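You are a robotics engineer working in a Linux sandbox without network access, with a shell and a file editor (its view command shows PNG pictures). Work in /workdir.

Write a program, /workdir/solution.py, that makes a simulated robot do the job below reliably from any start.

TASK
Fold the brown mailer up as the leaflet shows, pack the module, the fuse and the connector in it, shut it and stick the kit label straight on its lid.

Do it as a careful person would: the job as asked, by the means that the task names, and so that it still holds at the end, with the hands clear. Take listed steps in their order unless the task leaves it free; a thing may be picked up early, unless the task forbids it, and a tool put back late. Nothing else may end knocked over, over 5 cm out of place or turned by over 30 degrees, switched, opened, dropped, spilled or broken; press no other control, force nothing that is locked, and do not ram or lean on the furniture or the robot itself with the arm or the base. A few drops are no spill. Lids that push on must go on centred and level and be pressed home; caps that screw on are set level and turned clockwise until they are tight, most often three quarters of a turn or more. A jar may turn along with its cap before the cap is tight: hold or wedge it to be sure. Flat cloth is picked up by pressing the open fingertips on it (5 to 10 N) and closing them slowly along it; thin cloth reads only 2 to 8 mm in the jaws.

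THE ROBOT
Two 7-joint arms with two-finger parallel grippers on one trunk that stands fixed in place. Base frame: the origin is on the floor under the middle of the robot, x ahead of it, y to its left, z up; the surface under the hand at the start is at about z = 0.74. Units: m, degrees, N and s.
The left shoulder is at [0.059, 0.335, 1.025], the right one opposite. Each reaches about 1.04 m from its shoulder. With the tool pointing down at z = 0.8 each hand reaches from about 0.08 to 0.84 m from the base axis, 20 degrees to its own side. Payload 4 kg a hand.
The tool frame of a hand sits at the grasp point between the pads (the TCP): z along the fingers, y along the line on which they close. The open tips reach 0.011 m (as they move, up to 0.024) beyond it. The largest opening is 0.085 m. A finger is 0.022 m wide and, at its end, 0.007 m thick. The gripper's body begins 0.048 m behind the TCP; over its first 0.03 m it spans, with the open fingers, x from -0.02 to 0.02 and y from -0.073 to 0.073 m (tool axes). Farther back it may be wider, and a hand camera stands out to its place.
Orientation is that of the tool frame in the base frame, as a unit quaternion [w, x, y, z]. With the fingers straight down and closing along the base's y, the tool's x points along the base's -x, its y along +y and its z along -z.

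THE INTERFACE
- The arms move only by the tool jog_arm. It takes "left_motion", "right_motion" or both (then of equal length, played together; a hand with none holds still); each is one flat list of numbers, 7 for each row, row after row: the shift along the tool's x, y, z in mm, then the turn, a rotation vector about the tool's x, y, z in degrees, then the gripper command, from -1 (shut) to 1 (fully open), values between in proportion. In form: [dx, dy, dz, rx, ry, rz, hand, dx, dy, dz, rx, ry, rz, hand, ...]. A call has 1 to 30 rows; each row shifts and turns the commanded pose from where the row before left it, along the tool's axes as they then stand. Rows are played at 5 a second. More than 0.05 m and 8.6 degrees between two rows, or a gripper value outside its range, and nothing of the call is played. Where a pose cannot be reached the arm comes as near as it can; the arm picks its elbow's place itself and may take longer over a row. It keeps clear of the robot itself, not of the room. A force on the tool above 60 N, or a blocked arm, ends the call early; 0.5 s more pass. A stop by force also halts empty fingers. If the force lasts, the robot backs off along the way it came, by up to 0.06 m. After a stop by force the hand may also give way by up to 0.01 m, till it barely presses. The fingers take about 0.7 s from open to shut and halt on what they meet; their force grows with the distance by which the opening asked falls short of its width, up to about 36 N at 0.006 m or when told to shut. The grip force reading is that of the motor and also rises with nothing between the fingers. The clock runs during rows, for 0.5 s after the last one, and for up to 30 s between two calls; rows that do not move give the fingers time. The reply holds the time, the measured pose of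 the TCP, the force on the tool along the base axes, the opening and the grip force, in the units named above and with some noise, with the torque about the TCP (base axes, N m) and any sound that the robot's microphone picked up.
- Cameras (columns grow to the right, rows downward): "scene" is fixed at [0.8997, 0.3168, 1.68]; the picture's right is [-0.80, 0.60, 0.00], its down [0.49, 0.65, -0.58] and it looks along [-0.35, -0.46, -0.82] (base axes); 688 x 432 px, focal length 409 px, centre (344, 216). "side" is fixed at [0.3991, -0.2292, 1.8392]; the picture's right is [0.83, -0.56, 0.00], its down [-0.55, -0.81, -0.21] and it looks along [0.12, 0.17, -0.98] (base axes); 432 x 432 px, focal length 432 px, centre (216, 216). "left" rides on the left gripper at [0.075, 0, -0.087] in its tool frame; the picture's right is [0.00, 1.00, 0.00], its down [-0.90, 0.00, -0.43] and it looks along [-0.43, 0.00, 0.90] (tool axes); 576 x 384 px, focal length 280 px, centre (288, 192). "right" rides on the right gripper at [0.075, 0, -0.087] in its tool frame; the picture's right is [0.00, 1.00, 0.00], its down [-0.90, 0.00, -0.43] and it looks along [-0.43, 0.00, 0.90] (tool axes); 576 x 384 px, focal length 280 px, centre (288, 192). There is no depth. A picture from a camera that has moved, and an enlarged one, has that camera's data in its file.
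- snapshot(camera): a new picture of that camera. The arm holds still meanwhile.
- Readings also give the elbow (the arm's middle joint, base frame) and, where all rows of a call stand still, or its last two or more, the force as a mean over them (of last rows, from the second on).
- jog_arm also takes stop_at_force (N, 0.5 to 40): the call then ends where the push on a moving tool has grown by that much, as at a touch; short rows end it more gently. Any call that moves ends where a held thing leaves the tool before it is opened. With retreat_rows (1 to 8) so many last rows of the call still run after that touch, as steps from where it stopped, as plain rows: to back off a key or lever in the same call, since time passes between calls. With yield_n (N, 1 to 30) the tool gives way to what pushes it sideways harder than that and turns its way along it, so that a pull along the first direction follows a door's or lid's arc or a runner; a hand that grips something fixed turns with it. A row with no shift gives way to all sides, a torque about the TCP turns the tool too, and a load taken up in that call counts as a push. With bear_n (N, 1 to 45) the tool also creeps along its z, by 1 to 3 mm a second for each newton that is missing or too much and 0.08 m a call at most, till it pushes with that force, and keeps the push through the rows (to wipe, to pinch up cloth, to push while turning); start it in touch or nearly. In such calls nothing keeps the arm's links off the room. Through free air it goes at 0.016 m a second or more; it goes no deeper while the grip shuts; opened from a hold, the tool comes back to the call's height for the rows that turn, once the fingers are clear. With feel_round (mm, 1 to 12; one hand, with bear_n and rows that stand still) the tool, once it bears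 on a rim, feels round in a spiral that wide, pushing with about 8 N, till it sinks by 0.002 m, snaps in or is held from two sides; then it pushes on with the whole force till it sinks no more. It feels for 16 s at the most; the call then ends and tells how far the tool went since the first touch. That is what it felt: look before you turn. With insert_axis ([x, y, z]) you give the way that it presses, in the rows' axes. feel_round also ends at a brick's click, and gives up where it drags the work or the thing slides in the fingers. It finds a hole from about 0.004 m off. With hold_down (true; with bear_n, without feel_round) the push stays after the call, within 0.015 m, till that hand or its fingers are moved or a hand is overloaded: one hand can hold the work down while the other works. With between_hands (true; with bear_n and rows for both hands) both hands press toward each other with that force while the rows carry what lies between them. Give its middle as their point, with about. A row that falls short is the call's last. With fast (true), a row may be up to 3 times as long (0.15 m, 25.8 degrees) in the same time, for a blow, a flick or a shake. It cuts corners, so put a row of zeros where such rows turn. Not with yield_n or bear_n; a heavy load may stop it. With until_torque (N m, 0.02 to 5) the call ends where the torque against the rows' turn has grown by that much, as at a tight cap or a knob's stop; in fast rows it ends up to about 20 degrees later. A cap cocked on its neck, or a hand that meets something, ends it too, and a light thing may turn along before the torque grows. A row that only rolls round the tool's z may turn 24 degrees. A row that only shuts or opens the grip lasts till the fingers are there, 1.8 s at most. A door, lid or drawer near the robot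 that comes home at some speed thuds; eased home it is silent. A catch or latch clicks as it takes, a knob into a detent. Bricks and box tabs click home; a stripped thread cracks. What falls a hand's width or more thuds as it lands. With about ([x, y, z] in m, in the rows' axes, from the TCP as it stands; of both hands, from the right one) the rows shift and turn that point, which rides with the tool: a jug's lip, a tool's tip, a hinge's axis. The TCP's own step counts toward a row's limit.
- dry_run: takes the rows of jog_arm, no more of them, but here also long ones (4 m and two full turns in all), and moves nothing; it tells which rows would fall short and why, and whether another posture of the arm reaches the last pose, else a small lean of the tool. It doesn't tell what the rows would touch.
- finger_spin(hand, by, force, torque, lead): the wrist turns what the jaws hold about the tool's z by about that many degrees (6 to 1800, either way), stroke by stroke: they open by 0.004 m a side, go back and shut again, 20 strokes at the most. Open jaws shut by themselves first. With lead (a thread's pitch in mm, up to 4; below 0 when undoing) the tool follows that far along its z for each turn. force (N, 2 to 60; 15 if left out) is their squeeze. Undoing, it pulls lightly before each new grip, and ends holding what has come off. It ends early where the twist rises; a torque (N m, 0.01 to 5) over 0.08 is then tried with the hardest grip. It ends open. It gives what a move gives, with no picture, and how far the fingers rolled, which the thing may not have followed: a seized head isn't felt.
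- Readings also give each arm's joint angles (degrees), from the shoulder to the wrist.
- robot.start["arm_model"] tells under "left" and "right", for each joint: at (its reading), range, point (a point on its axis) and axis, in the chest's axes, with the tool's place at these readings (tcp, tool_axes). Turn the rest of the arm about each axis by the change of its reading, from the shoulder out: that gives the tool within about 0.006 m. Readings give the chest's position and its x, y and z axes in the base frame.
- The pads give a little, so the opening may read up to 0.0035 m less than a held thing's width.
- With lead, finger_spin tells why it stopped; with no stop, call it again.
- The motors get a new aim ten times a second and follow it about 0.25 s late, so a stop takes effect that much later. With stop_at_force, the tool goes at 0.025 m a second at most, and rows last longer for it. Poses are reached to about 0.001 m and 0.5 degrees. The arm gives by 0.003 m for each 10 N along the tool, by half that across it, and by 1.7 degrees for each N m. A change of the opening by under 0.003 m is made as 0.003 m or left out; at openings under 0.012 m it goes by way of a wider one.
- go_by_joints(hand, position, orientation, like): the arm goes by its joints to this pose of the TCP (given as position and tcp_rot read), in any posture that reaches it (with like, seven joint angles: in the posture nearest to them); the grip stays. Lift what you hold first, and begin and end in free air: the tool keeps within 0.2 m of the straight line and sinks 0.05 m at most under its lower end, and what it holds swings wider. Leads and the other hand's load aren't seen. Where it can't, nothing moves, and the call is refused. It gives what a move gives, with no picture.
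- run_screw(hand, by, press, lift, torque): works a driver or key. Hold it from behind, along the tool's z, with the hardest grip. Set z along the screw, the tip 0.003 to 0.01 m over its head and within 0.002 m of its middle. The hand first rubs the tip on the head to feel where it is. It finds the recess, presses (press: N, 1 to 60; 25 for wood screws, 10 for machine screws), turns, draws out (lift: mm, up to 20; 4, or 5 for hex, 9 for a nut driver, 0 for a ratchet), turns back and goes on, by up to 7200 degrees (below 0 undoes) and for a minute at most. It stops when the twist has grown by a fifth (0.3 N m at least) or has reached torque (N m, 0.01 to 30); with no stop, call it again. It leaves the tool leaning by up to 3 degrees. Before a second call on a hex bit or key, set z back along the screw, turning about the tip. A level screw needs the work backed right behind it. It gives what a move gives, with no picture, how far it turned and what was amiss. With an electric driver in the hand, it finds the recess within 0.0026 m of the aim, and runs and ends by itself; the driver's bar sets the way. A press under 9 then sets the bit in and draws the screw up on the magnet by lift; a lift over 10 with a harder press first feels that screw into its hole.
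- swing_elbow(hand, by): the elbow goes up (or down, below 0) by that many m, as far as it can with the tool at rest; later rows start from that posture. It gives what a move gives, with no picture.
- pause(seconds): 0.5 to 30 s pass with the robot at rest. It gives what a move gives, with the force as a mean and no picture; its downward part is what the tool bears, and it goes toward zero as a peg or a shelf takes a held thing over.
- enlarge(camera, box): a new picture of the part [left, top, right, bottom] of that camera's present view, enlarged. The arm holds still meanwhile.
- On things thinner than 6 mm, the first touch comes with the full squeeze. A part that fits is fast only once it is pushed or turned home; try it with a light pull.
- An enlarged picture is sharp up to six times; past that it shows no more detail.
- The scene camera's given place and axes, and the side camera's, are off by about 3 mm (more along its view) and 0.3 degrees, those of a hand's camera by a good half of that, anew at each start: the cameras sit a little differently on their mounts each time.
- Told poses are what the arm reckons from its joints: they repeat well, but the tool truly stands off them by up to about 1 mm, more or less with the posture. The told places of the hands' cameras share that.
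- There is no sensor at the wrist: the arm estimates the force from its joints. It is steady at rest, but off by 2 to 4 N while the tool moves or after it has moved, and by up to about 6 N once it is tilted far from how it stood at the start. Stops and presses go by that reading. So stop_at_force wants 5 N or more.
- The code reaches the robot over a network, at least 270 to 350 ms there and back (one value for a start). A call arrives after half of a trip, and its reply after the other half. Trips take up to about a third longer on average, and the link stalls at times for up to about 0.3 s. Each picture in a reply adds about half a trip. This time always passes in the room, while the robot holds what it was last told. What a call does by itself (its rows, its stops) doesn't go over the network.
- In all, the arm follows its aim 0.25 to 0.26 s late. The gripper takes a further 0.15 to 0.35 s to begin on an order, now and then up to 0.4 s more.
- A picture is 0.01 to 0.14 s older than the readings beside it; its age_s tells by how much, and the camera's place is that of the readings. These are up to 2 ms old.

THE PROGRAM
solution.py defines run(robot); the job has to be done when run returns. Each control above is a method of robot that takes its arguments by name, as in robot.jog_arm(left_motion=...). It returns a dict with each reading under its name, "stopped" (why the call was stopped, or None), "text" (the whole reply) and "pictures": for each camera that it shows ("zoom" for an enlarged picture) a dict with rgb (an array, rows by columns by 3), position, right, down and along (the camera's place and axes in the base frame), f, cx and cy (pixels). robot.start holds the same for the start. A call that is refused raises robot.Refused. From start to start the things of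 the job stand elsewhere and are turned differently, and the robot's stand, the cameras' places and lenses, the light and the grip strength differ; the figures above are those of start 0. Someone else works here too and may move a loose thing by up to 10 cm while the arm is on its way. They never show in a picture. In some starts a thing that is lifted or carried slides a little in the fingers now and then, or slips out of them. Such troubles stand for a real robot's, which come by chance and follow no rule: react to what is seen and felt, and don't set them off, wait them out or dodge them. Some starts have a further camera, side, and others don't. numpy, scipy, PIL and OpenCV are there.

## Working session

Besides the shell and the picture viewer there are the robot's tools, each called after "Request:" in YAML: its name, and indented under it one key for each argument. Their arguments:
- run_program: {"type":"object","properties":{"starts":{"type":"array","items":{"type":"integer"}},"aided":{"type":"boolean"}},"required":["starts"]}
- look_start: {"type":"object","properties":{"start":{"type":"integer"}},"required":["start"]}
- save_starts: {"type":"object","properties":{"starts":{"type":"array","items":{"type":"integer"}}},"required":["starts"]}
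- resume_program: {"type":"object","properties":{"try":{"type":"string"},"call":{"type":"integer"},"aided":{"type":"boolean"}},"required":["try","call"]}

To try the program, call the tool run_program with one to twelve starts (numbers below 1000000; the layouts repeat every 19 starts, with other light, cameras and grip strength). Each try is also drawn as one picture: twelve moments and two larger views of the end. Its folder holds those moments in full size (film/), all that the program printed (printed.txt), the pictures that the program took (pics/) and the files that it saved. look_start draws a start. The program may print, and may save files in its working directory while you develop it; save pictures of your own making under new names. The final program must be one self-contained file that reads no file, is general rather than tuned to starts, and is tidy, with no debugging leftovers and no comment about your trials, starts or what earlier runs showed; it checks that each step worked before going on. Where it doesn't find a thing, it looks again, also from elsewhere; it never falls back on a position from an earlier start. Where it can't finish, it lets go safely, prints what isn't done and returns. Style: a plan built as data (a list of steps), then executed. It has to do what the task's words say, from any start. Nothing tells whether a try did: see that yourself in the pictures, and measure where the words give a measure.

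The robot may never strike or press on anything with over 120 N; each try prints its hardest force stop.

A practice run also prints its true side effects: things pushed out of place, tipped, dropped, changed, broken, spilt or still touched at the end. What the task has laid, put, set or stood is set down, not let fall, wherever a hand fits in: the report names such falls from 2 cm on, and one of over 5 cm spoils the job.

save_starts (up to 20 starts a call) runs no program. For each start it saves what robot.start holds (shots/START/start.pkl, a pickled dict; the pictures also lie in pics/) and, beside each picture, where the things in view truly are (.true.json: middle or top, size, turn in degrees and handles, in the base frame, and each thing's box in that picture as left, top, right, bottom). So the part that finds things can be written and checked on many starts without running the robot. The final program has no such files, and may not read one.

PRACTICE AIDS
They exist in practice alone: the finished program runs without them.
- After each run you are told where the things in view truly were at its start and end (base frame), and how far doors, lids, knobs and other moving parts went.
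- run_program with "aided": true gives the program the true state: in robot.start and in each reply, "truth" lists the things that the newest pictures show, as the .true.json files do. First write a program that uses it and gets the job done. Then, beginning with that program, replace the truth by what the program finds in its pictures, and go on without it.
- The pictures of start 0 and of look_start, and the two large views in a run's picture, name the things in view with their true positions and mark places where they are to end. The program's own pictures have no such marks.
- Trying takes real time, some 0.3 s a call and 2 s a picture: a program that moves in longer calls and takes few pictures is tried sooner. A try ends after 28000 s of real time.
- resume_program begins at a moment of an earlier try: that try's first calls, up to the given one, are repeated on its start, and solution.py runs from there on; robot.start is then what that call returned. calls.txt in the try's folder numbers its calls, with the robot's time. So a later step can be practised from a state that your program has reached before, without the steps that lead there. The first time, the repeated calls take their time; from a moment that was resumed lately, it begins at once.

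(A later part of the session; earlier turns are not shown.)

```bash
cd /workdir; cat src/50_poses.py src/80_plan.py src/90_run.py src/95_dev.py
```

```text
# ---------------------------------------------------------------- the hands' poses on the mailer

OWN = Frame([0, 0, 0], 0)  # gives poses in the mailer's own frame
BACK, FRONT, SIDE = ("back", "lid", "flap"), ("front",), ("outer", "strip", "inner")
LENGTH = {"front": 57.1, "flap": 50.1, "inner": 54.8}
NOTCHES = {"ear": [(145.3, 68.5), (1, 1)], "wing": [(113, 121.4), (2.1, 1)]}  # place, way out
# For each ear: an angle behind that to which it springs, where it is pushed, and the hand's swing.
EARS = {"back ear": (-30, 76.5, -20), "front ear": (-46, -76.5, 0)}
SWINGS = {0: 0, -15: 1, -30: 2, 15: 3}  # the hand's swings in taking the label, and their costs
LEANINGS = sorted(product(range(-35, 36, 5), (-11, -8, -4, 0, 4, 8, 11)),
                  key=lambda leaning: abs(leaning[0]) + 10 * abs(leaning[1]))
GRASP = 6  # how far over its bottom the fingertips take a part


def carried(pose, frame):
    """A pose of the mailer's own frame, with the mailer at this frame."""
    return Pose(frame.to_base(pose.at), frame.axes @ pose.axes, pose.gap)


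def in_notch(frame, notch, corner, camera, tilt, play=1.0):
    """Shut fingers bearing on the table in a notch of the flat blank, leaning in over it."""
    place, outward = np.array(NOTCHES[notch])
    point = np.r_[(place + outward * play + [tilt / 15, 0]) * corner, -3]
    return frame.tip(point, lean(-X * corner[0], tilt, camera * Y))


def caging(holds):
    return [(hand, in_notch(OWN, *hold)) for hand, hold in holds.items()]


def on_floor(frame, x, y, towards, tilt, camera):
    """Shut fingers that hold the floor down."""
    return frame.touch(np.array([x, y, CARD]), -Z, lean(towards, tilt, camera))


def on_front(frame, wall=90, gap=0.0):
    """Fingers astride the front wall, near the end opposite the frame's x."""
    point, _, _ = on_panel("front", {"front": wall}, 24, -55)
    return frame.tip(point, lean(-Y, 90 - wall, -X), gap)


def behind(frame, name, angles, out, across, axes, off=0.0):
    """Shut fingertips against the outer face of a panel."""
    point, _, normal = on_panel(name, angles, out, across)
    return frame.touch(point - normal * (CARD / 2 + off), normal, axes)


def at_ear(frame, angles, name, off=0.0):
    """Shut fingertips against an ear, the hand leaning out over the side wall."""
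    _, across, swing = EARS[name]
    return behind(frame, name, angles, 42, across, rotation(Z * swing) @ lean(X, 45, -Y), off)


def at_wing(frame, angles, off=0.0):
    """Shut fingertips against a wing of the upright lid."""
    return behind(frame, "wing", angles, 39, 180.5, lean(X, 55, -Y), off)


class Fork:
    """An open hand that works the free edge of a row of panels with its outer finger."""

    def __init__(self, frame, names, across):
        self.frame, self.names, self.across = frame, names, across
        self.outward = PANELS[names[0]].outward
        self.camera, self.gap = (-Y, 40) if names == SIDE else (-X, 50)

    def edge(self, angles):
        name = self.names[-1]
        point, _, normal = on_panel(name, dict(zip(self.names, angles)), LENGTH[name], self.across)
        return point - normal * CARD / 2

    def at(self, point, tilt):
        return self.frame.tip(point, lean(self.outward, tilt, self.camera), self.gap, self.outward)

    def beside(self, off, height, tilt):
        """Off the edge of the flat panels."""
        return self.at(self.edge([]) + self.outward * off + Z * height, tilt)

    def rubbing(self, angles, push):
        """Pushing on the edge itself, which then rises with the pad."""
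        slope = sum(angles)
        inward = self.outward * cos(slope) * push + Z * (1 + 0.4 * max(push, 0) * sin(slope))
        return self.at(self.edge(angles) - inward, 7)

    def under(self, *key):
        """Reaching under the edge; the key holds the creases' angles, a depth and a tilt."""
        *angles, depth, tilt = key
        slope = max(sum(angles), 90 - tilt)
        point = self.edge(angles) - depth * (self.outward * cos(slope) + Z * sin(slope))
        return self.at(np.maximum(point, [-np.inf, -np.inf, 4.5]), tilt)

    def sweep(self, *keys):
        return [self.under(*key) for key in through(keys, 4)]


def astride(frame, outer, strip, inner, out, tilt, gap=None, off=0.0):
    """One finger on the inner wall's outer face, the other just outside the outer wall."""
    point, _, normal = on_panel("inner", dict(zip(SIDE, (outer, strip, inner))), out, -6)
    point = point - normal * (CARD / 2 + off)
    return frame.tip(point, lean(X, tilt, -Y), gap or (92.8 - point[0]) / cos(tilt), -X)


def on_wall(frame, height, gap, x=87.4, y=-6):
    """Upright fingers round a rolled side wall, or shut on its top."""
    return frame.tip(np.array([x, y, height]), lean(X, 0, -Y)).grip(gap)


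def on_flap(frame, angles, out, slant, gap=0.0):
    """Fingers astride the flap, reaching down it at a slant as far as out from its crease."""
    point, along, _ = on_panel("flap", angles, out, 25 - slant / 2)
    return frame.tip(point, lean(along * cos(slant) + X * sin(slant), 90, X), gap)


def outside(name, lid, flap, out):
    """A point on the outer face of the lid or the flap, with the back wall upright."""
    point, _, normal = on_panel(name, {"back": 90, "lid": lid, "flap": flap}, out)
    return point - normal * CARD / 2, normal


def hooking(frame, lid, flap, out, tilt, off=0.0):
    """The front finger of an open hand on the flap, drawing the lid over by it."""
    point, normal = outside("flap", lid, flap, out)
    thickness = 6.3 * max(0, -normal @ (Y * cos(tilt) + Z * sin(tilt)))
    return frame.tip(point - normal * (off + thickness), lean(-Y, tilt, X), 50, -Y)


def spanning(frame, lid, flap, out, short):
    """One finger on the flap and one on the lid, which sets the angle between the two."""
    front, _ = outside("flap", lid, flap, out)
    span = outside("lid", lid, flap, 109.7 - short)[0] - front
    return frame.tip(front, lean(-Y, heading(span[1:]), X), norm(span), -Y)


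def on_lid(frame, lid, tilt, gap):
    """The rear finger of an open hand on the lid."""
    return frame.tip(outside("lid", lid, 0, 76.7)[0], lean(-Y, tilt, X), gap, Y)


def nearer_hand(point):
    return "left" if point[1] > 0 else "right"


def flat_hands(side):
    """The hand at the lid's end and the one at the front's, with the blank laid sideways."""
    return ("right", "left")[::side]


def side_hand(side):
    """The hand at this end of the mailer, once the lid is towards the robot."""
    return "left" if side > 0 else "right"


def wall_stances(side):
    """The poses that take up most room and reach in raising the back and the front wall."""
    frame, (lid_hand, front_hand) = Frame([0, 0, 0], 0, side), flat_hands(side)
    return [(front_hand, on_floor(frame, 0, -32, -Y, 50, -X)),
            (lid_hand, Fork(frame, BACK, 0).beside(8, 4.5, 38)),
            (lid_hand, Fork(frame, BACK, 0).under(8, 20, 2, 22, 45)),
            (lid_hand, on_floor(frame, 60, 13, X, 20, -Y)),
            (front_hand, Fork(frame, FRONT, -28).beside(8, 4.5, 38)),
            (lid_hand, on_front(frame).shift(Z * 30))]


def tray_stances():
    """The poses that take up most room and reach in all the work after that."""
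    stances = [("left", spanning(OWN, 72, 109, 26, 33)), ("left", spanning(OWN, 56, 114, 33, 36)),
               ("left", on_flap(OWN, {"back": 89, "lid": -15, "flap": 72}, 14, 35)),
               ("right", OWN.tip(np.array([-60, 25, 70]), lean(-X, 65, -Y), 14))]
    for side in (1, -1):
        frame = Frame([0, 0, 0], 0, side)
        stances += [(side_hand(side), pose) for pose in (
            Fork(frame, SIDE, -6).beside(12, 5, 45), frame.tip(Z * 260, lean(X, 0, -Y)),
            at_wing(frame, {"back": 100, "wing": 0}).shift(frame.axes @ X * 40),
            *(at_ear(frame, {"front": 90, "back": 80, name: angle}, name, 10).shift(frame.axes @ up)
              for name, (angle, _, _) in EARS.items() for up in ([0, 0, 0], [30, 0, 10])))]
    return stances


def on_part(part, leaning, gap=0.0):
    """Fingers round a part's long sides, leaning so much along it and so much across."""
    along, across = leaning
    axes = rotation(X * across) @ lean(X, along, X)
    return part.tip(Z * (GRASP + 11 * abs(sin(leaning)).sum()), axes, gap)


def at_corner(label, swing, tilt, gap=0.0, back=0.0, finger=None):
    """Nearly level fingers at a free corner of the label, or drawn back from it."""
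    way = rotation(Z * swing) @ X
    axes = lean(way, tilt, np.cross(Z, way))
    off_feeder = -Y * 30 * max(0, sin(swing))
    return label.tip(GRIP + off_feeder + way * back, axes, gap, finger)


def peeling(label, hand, swing, tilt):
    """A hand's poses on the way in to the label, round its corner, and on the way up with it."""
    frame = Frame(label.origin, label.yaw, -OUTWARD[hand])
    way_in = [at_corner(frame, swing, angle, 24, back).shift(Z * up)
              for angle, back, up in ((35, 70, 120), (55, 60, 30), (tilt, 40, 0))]
    shut = at_corner(frame, swing, tilt)
    way_up = [shut.shift(frame.axes @ [0, -back, up]).slow(4)
              for back, up in ((2, 5), (5, 15), (10, 60), (10, 120))]
    return way_in, [at_corner(frame, swing, tilt, 24), shut], way_up


def label_place(mailer, side=1):
    """Where the label belongs on the shut lid."""
    return Frame(mailer.to_base([0, 1.6, 59]), mailer.yaw + 180, side)


def laying(place, swing, back, height, gap=0.0):
    """The fingers that hold the label's corner, over its place or drawn back from there."""
    return at_corner(place, swing, 65, gap, back, -Z).shift(Z * height)


def dabbing(label, x, y):
    """Shut fingertips on the label."""
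    return label.touch(np.array([x, y, 0]), -Z, lean(-X, 20, -X))


def nudged(label, x, y, yaw):
    """The label's frame, shifted and turned at its GRIP."""
    grip = label.to_base(GRIP + [x, y, 0])
    return Frame(grip, label.yaw + label.side * yaw, label.side).shifted(-GRIP)

# ---------------------------------------------------------------- the plan

PLAN = [
    ("find the mailer, the parts and the label", Job.survey),
    ("bring the blank within reach", Job.draw_near),
    ("make room to work", Job.clear_way),
    ("lay the blank sideways", Job.lay_sideways),
    ("raise the back wall", Job.raise_back),
    ("raise the front wall", Job.raise_front),
    ("turn the lid towards the robot", Job.turn_to_robot),
    ("fold in the first two ears", Job.fold_ears, 1),
    ("fold in the other two ears", Job.fold_ears, -1),
    ("raise the first side wall", Job.raise_side, -1),
    ("raise the other side wall", Job.raise_side, 1),
    ("roll in the first side wall", Job.lock_side, 1, 2),
    ("roll in the other side wall", Job.lock_side, -1, 4),
    ("pack the module", Job.pack, "module", 0),
    ("pack the fuse", Job.pack, "fuse", -53),
    ("pack the connector", Job.pack, "connector", 53),
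    ("fold the lid's first wing", Job.fold_wing, 1),
    ("fold the lid's other wing", Job.fold_wing, -1),
    ("fold the flap", Job.fold_flap),
    ("shut the lid", Job.shut_lid),
    ("lay the label on the lid", Job.lay_label),
    ("press the label down", Job.press_label),
]
TRIES = 6


def carry_out(job, text, step, *arguments):
    """Try a step a few times, getting the hands clear after each failure."""
    for attempt in range(1, TRIES + 1):
        try:
            step(job, *arguments)
            return True
        except Trouble as trouble:
            print(f"Trying to {text}: {trouble}.")
            job.recover(for_good=attempt == TRIES)
    return False


def run(robot):
    job = Job(robot)
    for done, step in enumerate(PLAN):
        if not carry_out(job, *step):
            print("Not done: " + "; ".join(text for text, *_ in PLAN[done:]) + ".")
            return
    print("The mailer is folded, packed, shut and labelled.")


TR=lambda *a,**k:None
import pickle, time, traceback, os, glob
class Spy:
    def __init__(s,r):
        s.r=r; s.Refused=r.Refused; s.n=0; s.T={}; s.f=open('log.txt','w'); s.start=r.start; s.t=0; s.note(r.start); s.fresh={}
    def note(s,r):
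        s.fresh={t['name']:t for t in r.get('truth',[]) or []}; s.T.update(s.fresh); s.t=r.get('time_s',s.t)
    def log(s,*a): print(*a,file=s.f,flush=True)
    def __getattr__(s,k):
        def f(**kw):
            r=getattr(s.r,k)(**kw); s.n+=1
            if k in('snapshot','enlarge'): s.note(r)
            else:
                s.t=r.get('time_s',s.t)
                if r.get('stopped'): s.log(f'  #{s.n} STOP',r['stopped'][:110])
                if 'left_elbow' in r:
                    L={}
                    for h in HANDS:
                        q=Rotation.from_quat(np.roll(r[h+'_tcp_rot'],-1)).as_matrix(); p=1000*np.array(r[h+'_position']); w=p-308*q[:,2]; e=1000*np.array(r[h+'_elbow'])
                        L[h]=np.vstack([np.linspace(e,w,12),np.linspace(w,p-110*q[:,2],8)])
                        d=norm(np.maximum(0,np.c_[L[h][:,0]-90,abs(L[h][:,1])-150,L[h][:,2]-1150])).min()
                        if d<90: s.log(f'  #{s.n} NEAR trunk',h,round(d),e.round().tolist(),w.round().tolist())
                    d=norm(L['left'][:,None]-L['right'][None]).min()
                    if d<135: s.log(f'  #{s.n} NEAR arms',round(d))
                for h in HANDS:
                    J=np.array(r.get(h+'_joint angles',[0]*7))
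                    if k=='go_by_joints' and h==kw['hand'] or abs(J[[0,2,4,6]]).max()>168 or abs(J[0])>120: s.log(f'  #{s.n} JOINTS',k,h,J.round().astype(int).tolist())
                if r.get('heard'): s.log(f'  #{s.n} heard',r['heard'])
                if k=='swing_elbow': s.log(f'  #{s.n} swing',kw['hand'],np.round(100*np.array(r[kw['hand']+'_elbow'])).astype(int).tolist())
                for key in r:
                    if 'out of reach' in key: s.log(f'  #{s.n}',key[:11],r[key],'elbows',r['left_elbow'],r['right_elbow'],'at',r['left_position'],r['right_position'])
            return r
        return f
def short(k): return k[0].upper() if k in('back','lid','front') else 'T' if k=='flap' else ''.join(w[0] for w in k[0].split())+'+-'[k[1]<0]
def truth_of(T,k):
    n={'back':'back wall','front':'front wall','lid':'lid','flap':'tuck flap'}.get(k) or ('right ' if k[1]>0 else 'left ')+{'outer':'outer wall','strip':'wall top','inner':'inner wall','wing':'lid wing'}.get(k[0],k[0])
    return T.get('brown mailer '+n,{}).get('now')
def run(robot):
    spy=Spy(robot); first=0
    if 'arm_model' not in robot.start or robot.start.get('time_s',0)>1 or RESUME:
        st=pickle.load(open('/workdir/shots/0/start.pkl','rb')); spy.start={**st,**robot.pause(seconds=0.5)}
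    job=Job(spy); arms=job.arms
    if RESUME:
        d=pickle.load(open('/workdir/runs/'+RESUME,'rb')); old=d['distance'].shape[2]==320; first=d['i']+(old and d['i']>1); d['distance']=np.pad(d['distance'],((0,0),(0,0),(40*old,40*old)),'edge'); spy.n=d['n']+1
        job.sight.state,job.sight.loose=d['state'],d['loose']; job.sight.parts={k:Frame(*v) for k,v in d['parts'].items()}
        arms.clicks=0 if first<12 else 2 if first==12 else 4; job.label=Frame(*d['label']); job.side=d['side']; arms.aim={h:Pose(*p) if norm(p[0]-arms.measured(h).at)<15 else arms.measured(h) for h,p in d['aim'].items()}; job.__dict__.update(d['more'])
        job.room=Room.__new__(Room); job.room.__dict__.update(arms=arms,sight=job.sight,points=level_grid(740),distance=d['distance'].astype(float)); job.sight.edge=d['edge']
    def save(i):
        if job.room is None: return
        S=job.sight; pickle.dump(dict(i=i,n=spy.n,state=S.state,loose=S.loose,parts={k:(v.origin,v.yaw) for k,v in S.parts.items()},label=(job.label.origin,job.label.yaw),side=job.side,aim={h:tuple(p) for h,p in arms.aim.items()},edge=job.sight.edge,distance=job.room.distance.astype(np.int16),more={k:v for k,v in job.__dict__.items() if k not in('arms','sight','room','label','side')}),open(f'state{i}.pkl','wb'))
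    upd=Sight.update; pend={}
    snap0=Sight.snap
    def snap(self,h):
        v=snap0(self,h); pend.update(spy.fresh); return v
    def update(self,views,expected=None):
        before=dict(self.state); loose=list(self.loose); t=time.time()
        try: upd(self,views,expected)
        finally:
            s=self.state; m=pend.get('brown mailer'); f=lambda v:'?' if v is None else f'{v:.0f}'
            pickle.dump((before,loose,expected,s,dict(pend)),open(f'fit{spy.n}.pkl','wb'))
            e='' if not m else f"err {s['x']-1000*m['centre'][0]:.1f} {s['y']-1000*m['centre'][1]:.1f} {wrap(s['yaw']-m['yaw']):.1f}"+(f" TILT {m['tilt']}" if m['tilt'] else '')
            spy.log(f"  #{spy.n} {''.join(v.hand[0] for v in views)} ({s['x']:.0f},{s['y']:.0f},{s['yaw']:.0f}) {e} mis {1000*self.misfit(s,views):.0f}",*[f"{short(k)}{f(s.get(k))}/{f(truth_of(pend,k))}" for k in sorted({*self.loose,*(expected or {})},key=str)]); pend.clear()
    Sight.update=update; Sight.snap=snap
    fl0=Sight.fit_label
    def fl(self,*a):
        c=fl0(self,*a); spy.log(f'  #{spy.n} label fit',np.round(c,1).tolist()); return c
    Sight.fit_label=fl
    pk0=Job.pick
    def pk(self,name):
        r=pk0(self,name); spy.log(f'  #{spy.n} picked',name,r,self.sight.parts[name].origin[:2].round().tolist(),round(self.arms.gap(r[0]),1)); return r
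    Job.pick=pk
    lg0=Job.label_grasp
    def lgr(self):
        r=globals().get('GRASP_AS') or lg0(self); spy.log(f'  #{spy.n} grasp',r); return r
    Job.label_grasp=lgr
    def lg(tag,h): spy.log(f'  #{spy.n} {tag} {h} lag',np.round(arms.lag(h),1).tolist(),'F',np.round(arms.read(h,'force')).tolist(),'gap',round(arms.gap(h),1))
    job.lg=lg; job.log=spy.log
    def tr(tag,*keys,cam=None):
        T={}
        for c in (cam or ('scene',)):
            r=spy.snapshot(camera=c); T.update(spy.fresh)
        m=T.get('brown mailer'); f=lambda v:'?' if v is None else f'{v:.0f}'
        spy.log(f'  #{spy.n} {tag}',*[f'{short(k)}{f(truth_of(T,k))}' for k in keys],m and (np.round(1000*np.array(m['centre'][:2])).tolist(),round(m['yaw']),m['tilt']),*[f"{h[0]}F{np.round(job.sight.frame().axes.T@arms.read(h,'force')).astype(int).tolist()}e{np.round(job.sight.frame().axes.T@arms.lag(h)).astype(int).tolist()}g{arms.gap(h):.1f}".replace(' ','') for h in HANDS])
    global TR; TR=tr
    if 'EXP' in globals(): return EXP(job)
    if 'PRE' in globals(): PRE(job)
    for i,(text,action,*args) in enumerate(PLAN):
        if i<first or i>LAST: continue
        job.__dict__.pop('lg'); job.__dict__.pop('log'); save(i); job.lg=lg; job.log=spy.log
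        spy.log(f'== {i} {text} #{spy.n} t={spy.t:.0f}',*[np.round(100*arms.read(h,'elbow')).astype(int).tolist() for h in HANDS])
        for attempt in range(TRIES):
            try: action(job,*args); break
            except Trouble as e:
                spy.log(f'  #{spy.n} TROUBLE',e,[f.name for f in traceback.extract_tb(e.__traceback__)][1:]); print(i,'trouble:',e)
                if attempt==TRIES-1: return
                job.recover(False)
        if i==0: spy.log('  parts',{k:v.origin[:2].round().tolist() for k,v in job.sight.parts.items()},'edge',job.sight.edge)
    job.__dict__.pop('lg'); job.__dict__.pop('log'); save(LAST+1); spy.log(f'== end #{spy.n} t={spy.t:.0f}')
```

```bash
cd /workdir; cat src/60_job.py
```

```text
# ---------------------------------------------------------------- the steps

BACK_UP = {"back": 88, "lid": -3, "flap": 0, ("back ear", 1): -20, ("back ear", -1): -20}
FRONT_UP = {"front": 90, ("front ear", 1): -25, ("front ear", -1): -25}


class Job:
    """The steps of the job. Each looks before it acts, and raises Trouble if it didn't work."""

    def __init__(self, robot):
        self.arms = Arms(robot)
        self.sight = Sight(self.arms)
        self.room = self.label = None
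        self.side = 1        # which way round the blank is laid for its first two folds
        self.grasp = None    # the hand that holds the label, and its swing
        self.pinned = False  # whether the label already sticks to the lid
        self.way_back = {}   # for a hand that carries something, the poses that put it back

    def recover(self, for_good):
        """Put back what is carried, let go of the mailer and get both hands up."""
        arms = self.arms
        keeps = None if for_good or self.grasp is None else self.grasp[0]
        for hand in sorted(HANDS, key=lambda hand: 1.2 < arms.gap(hand) < 7):
            if hand == keeps:
                with suppress(Trouble):
                    arms.go(hand, arms.aim[hand].shift(Z * 60))
                continue
            if hand in self.way_back:
                with suppress(Trouble):
                    self.put_back(hand, *self.way_back.pop(hand))
            if arms.aim[hand].at[2] < arms.table + HIGH - 30:
                with suppress(Trouble):
                    arms.withdraw(hand, 50, max(30, arms.aim[hand].gap))
            with suppress(Trouble):
                self.rest(hand)

    def put_back(self, hand, over, *path):
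        if norm(over.at[:2] - self.arms.aim[hand].at[:2]) > 30:
            self.arms.travel({hand: self.arms.above(hand, over).grip(over.gap)})
        self.arms.go(hand, over, *path)

    # ---- looking

    def rest(self, *hands):
        self.arms.travel({hand: self.arms.resting(hand) for hand in hands})
        for hand in hands:
            with suppress(Trouble):
                self.arms.unwind(hand)

    def view(self, hand, target, camera=X, distance=HIGH):
        self.arms.travel({hand: self.arms.viewpoint(hand, target, camera, distance)})
        return self.sight.snap(hand)

    def look(self, hands, expected=None, at=(0, 0, 0)):
        """Look at the mailer with these hands, each from its own side, and fit it anew."""
        middle = self.sight.frame().to_base(at)
        self.arms.travel({hand: self.arms.viewpoint(hand, middle + Y * 170 * OUTWARD[hand])
                          for hand in hands})
        self.sight.update([self.sight.snap(hand) for hand in hands], expected)

    def close_views(self):
        """See the blank with each camera turned both ways, which shows how the cameras sit."""
        middle = self.sight.frame().to_base(Y * 45)
        for hand in HANDS:
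            self.rest(OTHER[hand])
            away = (middle - self.arms.shoulder[hand]) * [1, 1, 0]
            target = middle - unit(away) * max(0, norm(away) - 620)
            yield from (self.view(hand, target, camera, 320) for camera in (Y, -Y))

    def view_label(self, camera, distance):
        hand = nearer_hand(self.label.origin)
        self.rest(OTHER[hand])
        return self.view(hand, self.label.to_base(Y * 25), camera, distance)

    def survey(self):
        """Find the mailer, the parts and the label, true the cameras and map the table."""
        arms, sight, views = self.arms, self.sight, []
        self.rest(*HANDS)
        for x, tilt in ((400, 0), (560, 25)):
            arms.travel({hand: Pose(np.array([x, 240 * OUTWARD[hand], arms.table + 390]),
                                    lean(-X, tilt, X), OPEN) for hand in HANDS})
            views += [sight.snap(hand) for hand in HANDS]
        sight.state = sight.search(sight.state, views)
        views += self.close_views()
        sight.update(views)
        sight.state = sight.refine(sight.state, views, {**sight.PLACE, **sight.MOUNTS}, [2, 2, 1])
        if sight.misfit(sight.state, views) > 0.01:
            raise Trouble("the pictures of the mailer don't agree")
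        sight.find_edge(views)
        self.label = sight.spot_label(views)
        for x, y in ((620, 300), (350, 380), (500, 150)):
            for hand in HANDS:
                if len(sight.parts) < len(PARTS) or self.label is None:
                    self.rest(OTHER[hand])
                    views.append(self.view(hand, np.array([x, y * OUTWARD[hand], arms.table])))
                    sight.parts, self.label = sight.find_parts(views), sight.spot_label(views)
        missing = [name for name in PARTS if name not in sight.parts] + ["label"] * (not self.label)
        if missing:
            raise Trouble("not found: " + ", ".join(missing))
        views.append(self.view_label(-Y * np.sign(self.label.origin[1]), HIGH - FEEDER))
        self.room = Room(arms, sight, views, self.label)

    # ---- making room and moving the mailer

    def cage(self, start, turn, notch="ear"):
        """For each hand the corner, the camera's side and the lean that suit this turn."""
        middle, end = (Frame(start.origin, start.yaw + turn * k) for k in (0.5, 1))
        corners = np.array(list(product((1, -1), (1, -1) if notch == "ear" else (1,))))
        sideways = (corners * NOTCHES[notch][0]) @ middle.axes[1, :2]

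        def hold(hand):
            place = notch, corners[np.argmax(OUTWARD[hand] * sideways)]

            def roll(camera):
                return max(abs(self.arms.roll(hand, in_notch(frame, *place, camera, 0)))
                           for frame in (start, middle, end))

            def room(hold):
                return min(5, self.room.clearance(hull(in_notch(start, *hold, 6))[4:]).min())

            camera = min((1, -1), key=roll)
            return max(((*place, camera, tilt) for tilt in (0, 10, 20, 28)), key=room)

        return {hand: hold(hand) for hand in HANDS}

    def in_reach(self, holds):
        return all(self.arms.slack(hand, *in_notch(self.sight.frame(), *hold, 6)[:2]) > 4
                   for hand, hold in holds.items())

    def plan_laying(self, side):
        start = self.sight.frame()
        turn = wrap(90 + 90 * side - start.yaw)
        holds = self.cage(start, turn)
        cost, frames, taken = self.room.plan_slide(start, turn, {}, caging(holds),
                                                   wall_stances(side))
        cost += abs(turn) / 60 + max(0, abs(turn) - 135) + 30 * (not self.in_reach(holds))
        return cost, frames, taken

    def plan_turning(self, start):
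        side = self.side
        grips = [(side_hand(-side), on_front(Frame([0, 0, 0], 0, side)))]
        return self.room.plan_slide(start, wrap(90 - start.yaw), {**BACK_UP, **FRONT_UP}, grips,
                                    tray_stances())

    def clear_way(self):
        """Put aside the parts that lie where the mailer or the hands will need to be."""
        self.rest(*HANDS)
        plans = {side: self.plan_laying(side) for side in (1, -1)}
        self.side = min(plans, key=lambda side: plans[side][0])
        _, frames, taken = plans[self.side]
        self.put_aside(np.vstack([taken, self.plan_turning(frames[-1])[2]]))

    def put_aside(self, taken):
        """Move the parts that lie among these points."""
        names = [name for name in PARTS if self.room.crowds(taken, self.sight.parts[name].origin)]
        for name in names:
            self.park(name, taken, *self.pick(name))

    def park(self, name, taken, hand, leaning):
        spot = Frame(self.room.parking(name, taken, hand), self.sight.parts[name].yaw)
        self.set_down(hand, name, on_part(spot, leaning).shift(Z), 40)
        self.sight.parts[name] = spot

    def draw_near(self):
        """If the blank lies too far off to be turned, draw it nearer by its wings."""
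        start = self.sight.frame()
        turning, pulling = self.cage(start, wrap(-start.yaw, 180)), self.cage(start, 0, "wing")
        if not self.in_reach(turning) and self.in_reach(pulling):
            _, frames, taken = self.room.plan_slide(start, 0, {}, caging(pulling), caging(turning))
            self.put_aside(taken)
            self.slide(pulling, frames)

    def lay_sideways(self):
        """Turn the flat blank between both hands until its lid points to one side."""
        self.look(HANDS)
        _, frames, taken = self.plan_laying(self.side)
        self.put_aside(taken)
        self.slide(self.cage(frames[0], wrap(frames[-1].yaw - frames[0].yaw)), frames)

    def slide(self, holds, frames):
        """Lead the flat blank through these frames, with each hand in one of its notches."""
        arms = self.arms

        def caged(frame, play):
            return {hand: in_notch(frame, *hold, play) for hand, hold in holds.items()}

        arms.travel({hand: arms.above(hand, caged(frames[0], 6)[hand], 230) for hand in HANDS})
        self.glance(*HANDS)
        start = self.sight.frame()
        if norm(start.origin - frames[0].origin) > 8:
            raise Trouble("the blank has been moved")
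        arms.move({hand: [pose.shift(Z * 12).slow(2)] for hand, pose in caged(start, 6).items()})
        for hand in HANDS:
            arms.trim(hand)
        arms.move({hand: [caged(start, 6)[hand].slow(3), caged(start, 2.5)[hand].slow(3)]
                   + [caged(frame, 2.5)[hand].slow(2) for frame in frames[1:]] for hand in HANDS})
        arms.move({hand: [pose.shift(Z * 3).slow(3), pose.shift(Z * 40)]
                   for hand, pose in caged(frames[-1], 6).items()})
        self.check_moved(frames[-1], HANDS)

    def check_moved(self, goal, hands):
        self.sight.state.update(x=goal.origin[0], y=goal.origin[1], yaw=goal.yaw)
        self.look(hands)
        frame = self.sight.frame()
        if norm(frame.origin - goal.origin) > 20 or abs(wrap(frame.yaw - goal.yaw)) > 8:
            raise Trouble("the mailer didn't follow the hands")

    def turn_to_robot(self):
        """Lead the mailer round by its front wall until the lid is towards the robot."""
        hand = side_hand(-self.side)
        self.look(HANDS)
        _, frames, taken = self.plan_turning(self.sight.frame())
        self.put_aside(taken)
        self.hold_front(hand, self.side, 0)
        if norm(self.sight.frame().origin - frames[0].origin) > 8:
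            raise Trouble("the mailer has been moved")
        grip = on_front(Frame(Z * 0.5, 0, self.side))
        self.arms.go(hand, *[carried(grip, frame) for frame in frames])
        self.let_go(hand)
        self.check_moved(frames[-1], HANDS)

    # ---- holding

    def glance(self, *hands):
        """Fit the mailer anew from where the hands are, in case it has been moved."""
        self.sight.update([self.sight.snap(hand) for hand in hands])

    def hover(self, hand, pose_on):
        """Go over a pose that depends on the mailer's place, and see that place from there."""
        for _ in range(3):
            pose = pose_on()
            self.arms.travel({hand: self.arms.above(hand, pose).grip(OPEN)})
            self.glance(hand)
            if norm(pose_on().at - pose.at) < 15:
                return pose_on()
        raise Trouble("the mailer doesn't stay put")

    def let_go(self, hand):
        self.arms.withdraw(hand, 50, max(30, self.arms.aim[hand].gap))
        self.arms.travel({hand: self.arms.above(hand, self.arms.aim[hand])})

    def bear(self, hand, pose, force):
        """From just over a pose, go down on what is there and keep pushing on it."""
        self.arms.go(hand, pose.shift(Z * 2).slow(2), pose.shift(-Z * 10).slow(4))
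        self.arms.press(hand, force)

    def hold_floor(self, hand, stance, force):
        self.rest(OTHER[hand])
        pose = self.hover(hand, lambda: on_floor(self.sight.frame(self.side), *stance))
        self.arms.approach(hand, pose.shift(Z * 200), pose.shift(Z * 14))
        self.bear(hand, pose, force)

    def hold_front(self, hand, side, down=10):
        """Pinch the front wall far from the given end, set it upright and push it down."""
        arms = self.arms
        self.rest(OTHER[hand])
        pose = self.hover(hand, lambda: on_front(self.sight.frame(side),
                                                 self.sight.state["front"], 34))
        arms.approach(hand, pose.shift(Z * 50))
        shut = on_front(self.sight.frame(side), self.sight.state["front"])
        arms.go(hand, pose.slow(3), pose, shut.slow(6))
        if not 1.2 < arms.gap(hand) < 6:
            raise Trouble("the fingers missed the front wall")
        grip = on_front(self.sight.frame(side))
        arms.go(hand, grip.slow(3), grip.shift(-Z * down).slow(3))
        self.sight.state["front"] = 90
        return grip

    # ---- folding

    def require(self, what, key, low, high):
        if not low <= self.sight.state[key] <= high:
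            raise Trouble(f"{what} stands at {self.sight.state[key]:.0f} degrees")

    def overfold(self, hand, pose_at, start, top, back):
        """Bend a crease well past square and keep it there, since card springs back."""
        self.arms.go(hand, *[pose_at(angle) for angle in through([start, top], 6)])
        self.arms.settle(hand, pose_at(top))
        self.arms.wait(6)
        self.arms.go(hand, *[pose_at(angle) for angle in steps(top, back, 8)])

    def lift_edge(self, hand, fork, angles, pushes):
        """Raise a flat edge by the pad's friction until it stays high enough to get under."""
        arms = self.arms
        beside = fork.beside(6, 0, 7)
        arms.approach(hand, fork.beside(8, 200, 7), fork.beside(8, 10, 7))
        arms.go(hand, beside.shift(-Z * 4).slow(4), beside.shift(-Z * 4))
        fork.frame = fork.frame.shifted(Z * (arms.measured(hand).at - beside.at)[2])
        arms.go(hand, fork.beside(5, -1, 7).slow(2), fork.beside(-pushes[0], -1, 7).slow(4))
        shares = np.linspace(0, 1, 15)
        arms.go(hand, *[fork.rubbing(np.multiply(angles, share), push) for share, push in
                        zip(shares, np.interp(shares, np.linspace(0, 1, len(pushes)), pushes))])
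        arms.wait(3)
        arms.go(hand, *[fork.rubbing(np.multiply(angles, share), push)
                        for share, push in ((0.8, 0.7 * pushes[-1]), (0.6, 0), (0.45, -6))])

    def raise_back(self):
        arms, sight = self.arms, self.sight
        hand, holder = flat_hands(self.side)
        self.hold_floor(holder, (0, -32, -Y, 50, -X), 40)
        self.look([hand], at=(0, 60, 0))
        if sight.state.get("back", 0) < 30:
            fork = Fork(sight.frame(self.side), BACK, 0)
            self.lift_edge(hand, fork, (5, 28, 9), [4, 4])
            keys = [(0, 10, 0, 22, 38), (8, 20, 2, 22, 45), (30, 27, 2, 22, 20), (50, 27, 2, 22, 5),
                    (104, 27, 2, 22, 0)]
            arms.go(hand, fork.beside(8, 4.5, 38), fork.under(*keys[0]).slow(3), *fork.sweep(*keys))
            arms.wait(3)
            arms.go(hand, *fork.sweep(keys[-1], (55, 10, 2, 22, 0)))
            self.look([hand], {"back": 58}, (0, 120, 0))
            self.require("the back wall", "back", 30, 110)
        frame = sight.frame(self.side)

        def pushing(angle):
            axes = lean(Y, np.interp(angle, [90, 130], [45, 32]), Y)
            return behind(frame, "back", {"back": angle}, 42, 0, axes)

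        start, outward = min(50, sight.state["back"] - 5), frame.axes @ Y
        arms.approach(hand, pushing(start).shift(outward * 150 + Z * 150),
                      pushing(start).shift(outward * 100), pushing(start).shift(outward * 10))
        self.overfold(hand, pushing, start, 154, 80)
        arms.go(hand, pushing(80).shift(outward * 60), pushing(80).shift(outward * 120 + Z * 100))
        arms.withdraw(holder, 50)
        sight.state.update(BACK_UP)
        sight.loose = ["back"]
        self.look(HANDS, {"back": 88})
        self.require("the back wall", "back", 80, 100)

    def raise_front(self):
        arms, sight = self.arms, self.sight
        holder, hand = flat_hands(self.side)
        self.hold_floor(holder, (60, 13, X, 20, -Y), 50)
        self.look([hand], at=(0, -60, 0))
        frame = sight.frame(self.side)
        fork, wall = Fork(frame, FRONT, -28), sight.state.get("front", 0)
        if wall < 15:
            self.lift_edge(hand, Fork(frame, FRONT, 25), [42], [14, 14, 12, 7])
        else:
            arms.approach(hand, fork.beside(8, 200, 7), fork.beside(8, 30, 7))
        keys = [(15, 12, 38), (45, 12, 20), (90, 12, 5), (110, 12, 15), (137, 12, 35)]
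        arms.go(hand, fork.beside(8, 4.5, 38), fork.under(*keys[0]).slow(3), *fork.sweep(*keys))
        self.overfold(hand, lambda angle: fork.under(angle, 12, 35), 137, 152, 137)
        arms.go(hand, *fork.sweep(keys[4], keys[3], (75, 12, 10)))
        arms.withdraw(holder, 50)
        sight.state.update(FRONT_UP)
        self.look(HANDS, {"front": 90})
        self.require("the front wall", "front", 78, 100)

    def fold_ears(self, side):
        arms, sight, hand = self.arms, self.sight, side_hand(side)

        def see(ears):
            end = sight.frame(side).to_base(X * 110)
            sight.update([self.view(hand, end, Y * OUTWARD[hand], 250)], ears)

        self.hold_front(OTHER[hand], side)
        ears = [(name, side) for name in EARS]
        see({ear: sight.state[ear] for ear in ears})
        for ear in ears:
            self.push_ear(*ear)
        see(dict.fromkeys(ears, 90))
        self.let_go(OTHER[hand])
        for ear in ears:
            self.require(f"the {ear[0]}", ear, 65, 125)

    def push_ear(self, name, side):
        """Push an ear round, from behind wherever it has sprung to."""
        arms, hand = self.arms, side_hand(side)
        frame, angles = self.sight.frame(side), self.sight.angles(side)
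        if angles[name] > 65:
            return

        def pushing(angle, off=0):
            return at_ear(frame, {**angles, name: angle}, name, off)

        start, outward = min(EARS[name][0], angles[name] - 10), frame.axes @ X
        ready = pushing(start, 10)
        arms.approach(hand, ready.shift(outward * 30 + Z * 200), ready.shift(outward * 25 + Z * 10))
        arms.go(hand, ready)
        self.overfold(hand, pushing, start, 155, 80)
        arms.go(hand, pushing(80).shift(outward * 50 + Z * 15))

    def right_back(self, hand, side):
        """Push the back wall upright by the flap, so that its ears stand no higher than the rim."""
        frame, angles = self.sight.frame(side), self.sight.angles()
        if angles["back"] + 0.7 * angles["lid"] > 84.5:
            return

        def pushing(angle, off=0):
            return behind(frame, "flap", {**angles, "back": angle}, 30, 45, lean(X, 35, X), off)

        start, end = pushing(angles["back"], 35), 97 - angles["lid"]
        self.arms.approach(hand, start.shift(Z * 50), start)
        self.arms.go(hand, *[pushing(angle) for angle in through([angles["back"], end], 4)])
        self.arms.wait(4)
        self.arms.go(hand, pushing(88).slow(4), pushing(88, 25), pushing(88, 25).back(50))
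        self.look([hand], {"back": 89})

    def raise_side(self, side):
        """Tip the tray to get under a side wall, stand it up and bend its two upper creases."""
        arms, sight, hand = self.arms, self.sight, side_hand(side)
        holder = OTHER[hand]
        grip = self.hold_front(holder, side)
        self.look([hand])
        self.right_back(hand, side)
        fork = Fork(sight.frame(side), SIDE, -6)
        keys = [(5, 3, 3, 22, 45), (25, 7, 7, 27, 40), (45, 4, 4, 30, 30), (75, 4, 4, 33, 15),
                (88, 6, 6, 33, 12), (90, 45, 10, 33, 12), (90, 80, 12, 33, 12),
                (90, 100, 12, 33, 12)]
        arms.approach(hand, fork.beside(15, 200, 45), fork.beside(15, 70, 45))
        arms.go(holder, grip.slow(2), grip.shift(Z * 32).slow(4))
        arms.go(hand, fork.beside(12, 5, 45), fork.under(*keys[0]).slow(4))
        arms.go(holder, grip.slow(4), grip.shift(-Z * 10).slow(2))
        arms.go(hand, *fork.sweep(*keys))
        arms.wait(4)
        arms.go(hand, *fork.sweep(keys[-1], (85, 55, 5, 33, 12), (45, 45, 0, 30, 15)))
        sight.state["strip", side] = 51
        self.look([hand], {("outer", side): 52, ("inner", side): 12})
        self.let_go(holder)
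        self.require("the side wall", ("outer", side), 35, 95)
        self.require("the inner wall", ("inner", side), -15, 60)

    def roll_over(self, hand, side):
        """Roll the inner wall in over the ears, with the other finger backing the outer wall."""
        arms, frame = self.arms, self.sight.frame(side)
        now = [self.sight.state[name, side] for name in SIDE]
        arms.approach(hand, astride(frame, *now, 30, 40, 60, 50).shift(Z * 60),
                      astride(frame, *now, 30, 40, 60, 50), astride(frame, *now, 30, 40, 60, 8))
        arms.go(hand, *[astride(frame, angle, 58, 15, 30, 40, 60) for angle in steps(45, 90, 5)])
        keys = [(90, 58, 15, 30, 40), (90, 90, 20, 32, 30), (90, 95, 45, 44, 12),
                (90, 92, 62, 48, 3), (90, 85, 80, 47, 0)]
        arms.go(hand, *[astride(frame, *key).slow(2) for key in through(keys, 9)])
        arms.go(hand, on_wall(frame, 13, 6).slow(6), on_wall(frame, 6, 6).slow(4))

    def lock_side(self, side, tabs):
        """Close up a side wall and press it down, until so many tabs in all have clicked home."""
        arms, sight, hand = self.arms, self.sight, side_hand(side)
        self.hold_front(OTHER[hand], side)
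        self.look([hand], {key: sight.state[key] for key in (("outer", side), ("inner", side))})
        if sight.state["inner", side] < 75:
            self.right_back(hand, side)
            self.roll_over(hand, side)
        else:
            arms.approach(hand, on_wall(sight.frame(side), 90, 36))
            arms.go(hand, on_wall(sight.frame(side), 7, 36).slow(8))
        wall = partial(on_wall, sight.frame(side))
        for _ in range(4):
            arms.go(hand, wall(7, 26).slow(4), *[wall(z, 0) for z in (7, 8, 9, 10, 11, 12, 12)])
            if arms.gap(hand) < 11:
                break
        else:
            raise Trouble("the inner wall doesn't close up to the outer one")
        arms.go(hand, wall(0, 0).slow(6), wall(8, 0).slow(2), wall(8, 30).slow(5), wall(90, 30),
                wall(90, 0).slow(5))
        for y in (-6, -30, 22):
            over, home = wall(66, 0, 85.5, y), wall(48, 0, 85.5, y)
            arms.go(hand, over, home.slow(8), over.slow(3))
            if arms.clicks >= tabs:
                break
        sight.state.update({(name, side): 90 for name in SIDE + ("front ear", "back ear")})
        self.look([hand], {("outer", side): 90, ("inner", side): 90})
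        self.let_go(OTHER[hand])
        self.require("the side wall", ("outer", side), 82, 98)
        if arms.clicks < tabs:
            raise Trouble("the tabs haven't clicked")
        sight.state.update({"back": 89, ("outer", side): 90, ("inner", side): 90})
        sight.loose = ["lid"]
```

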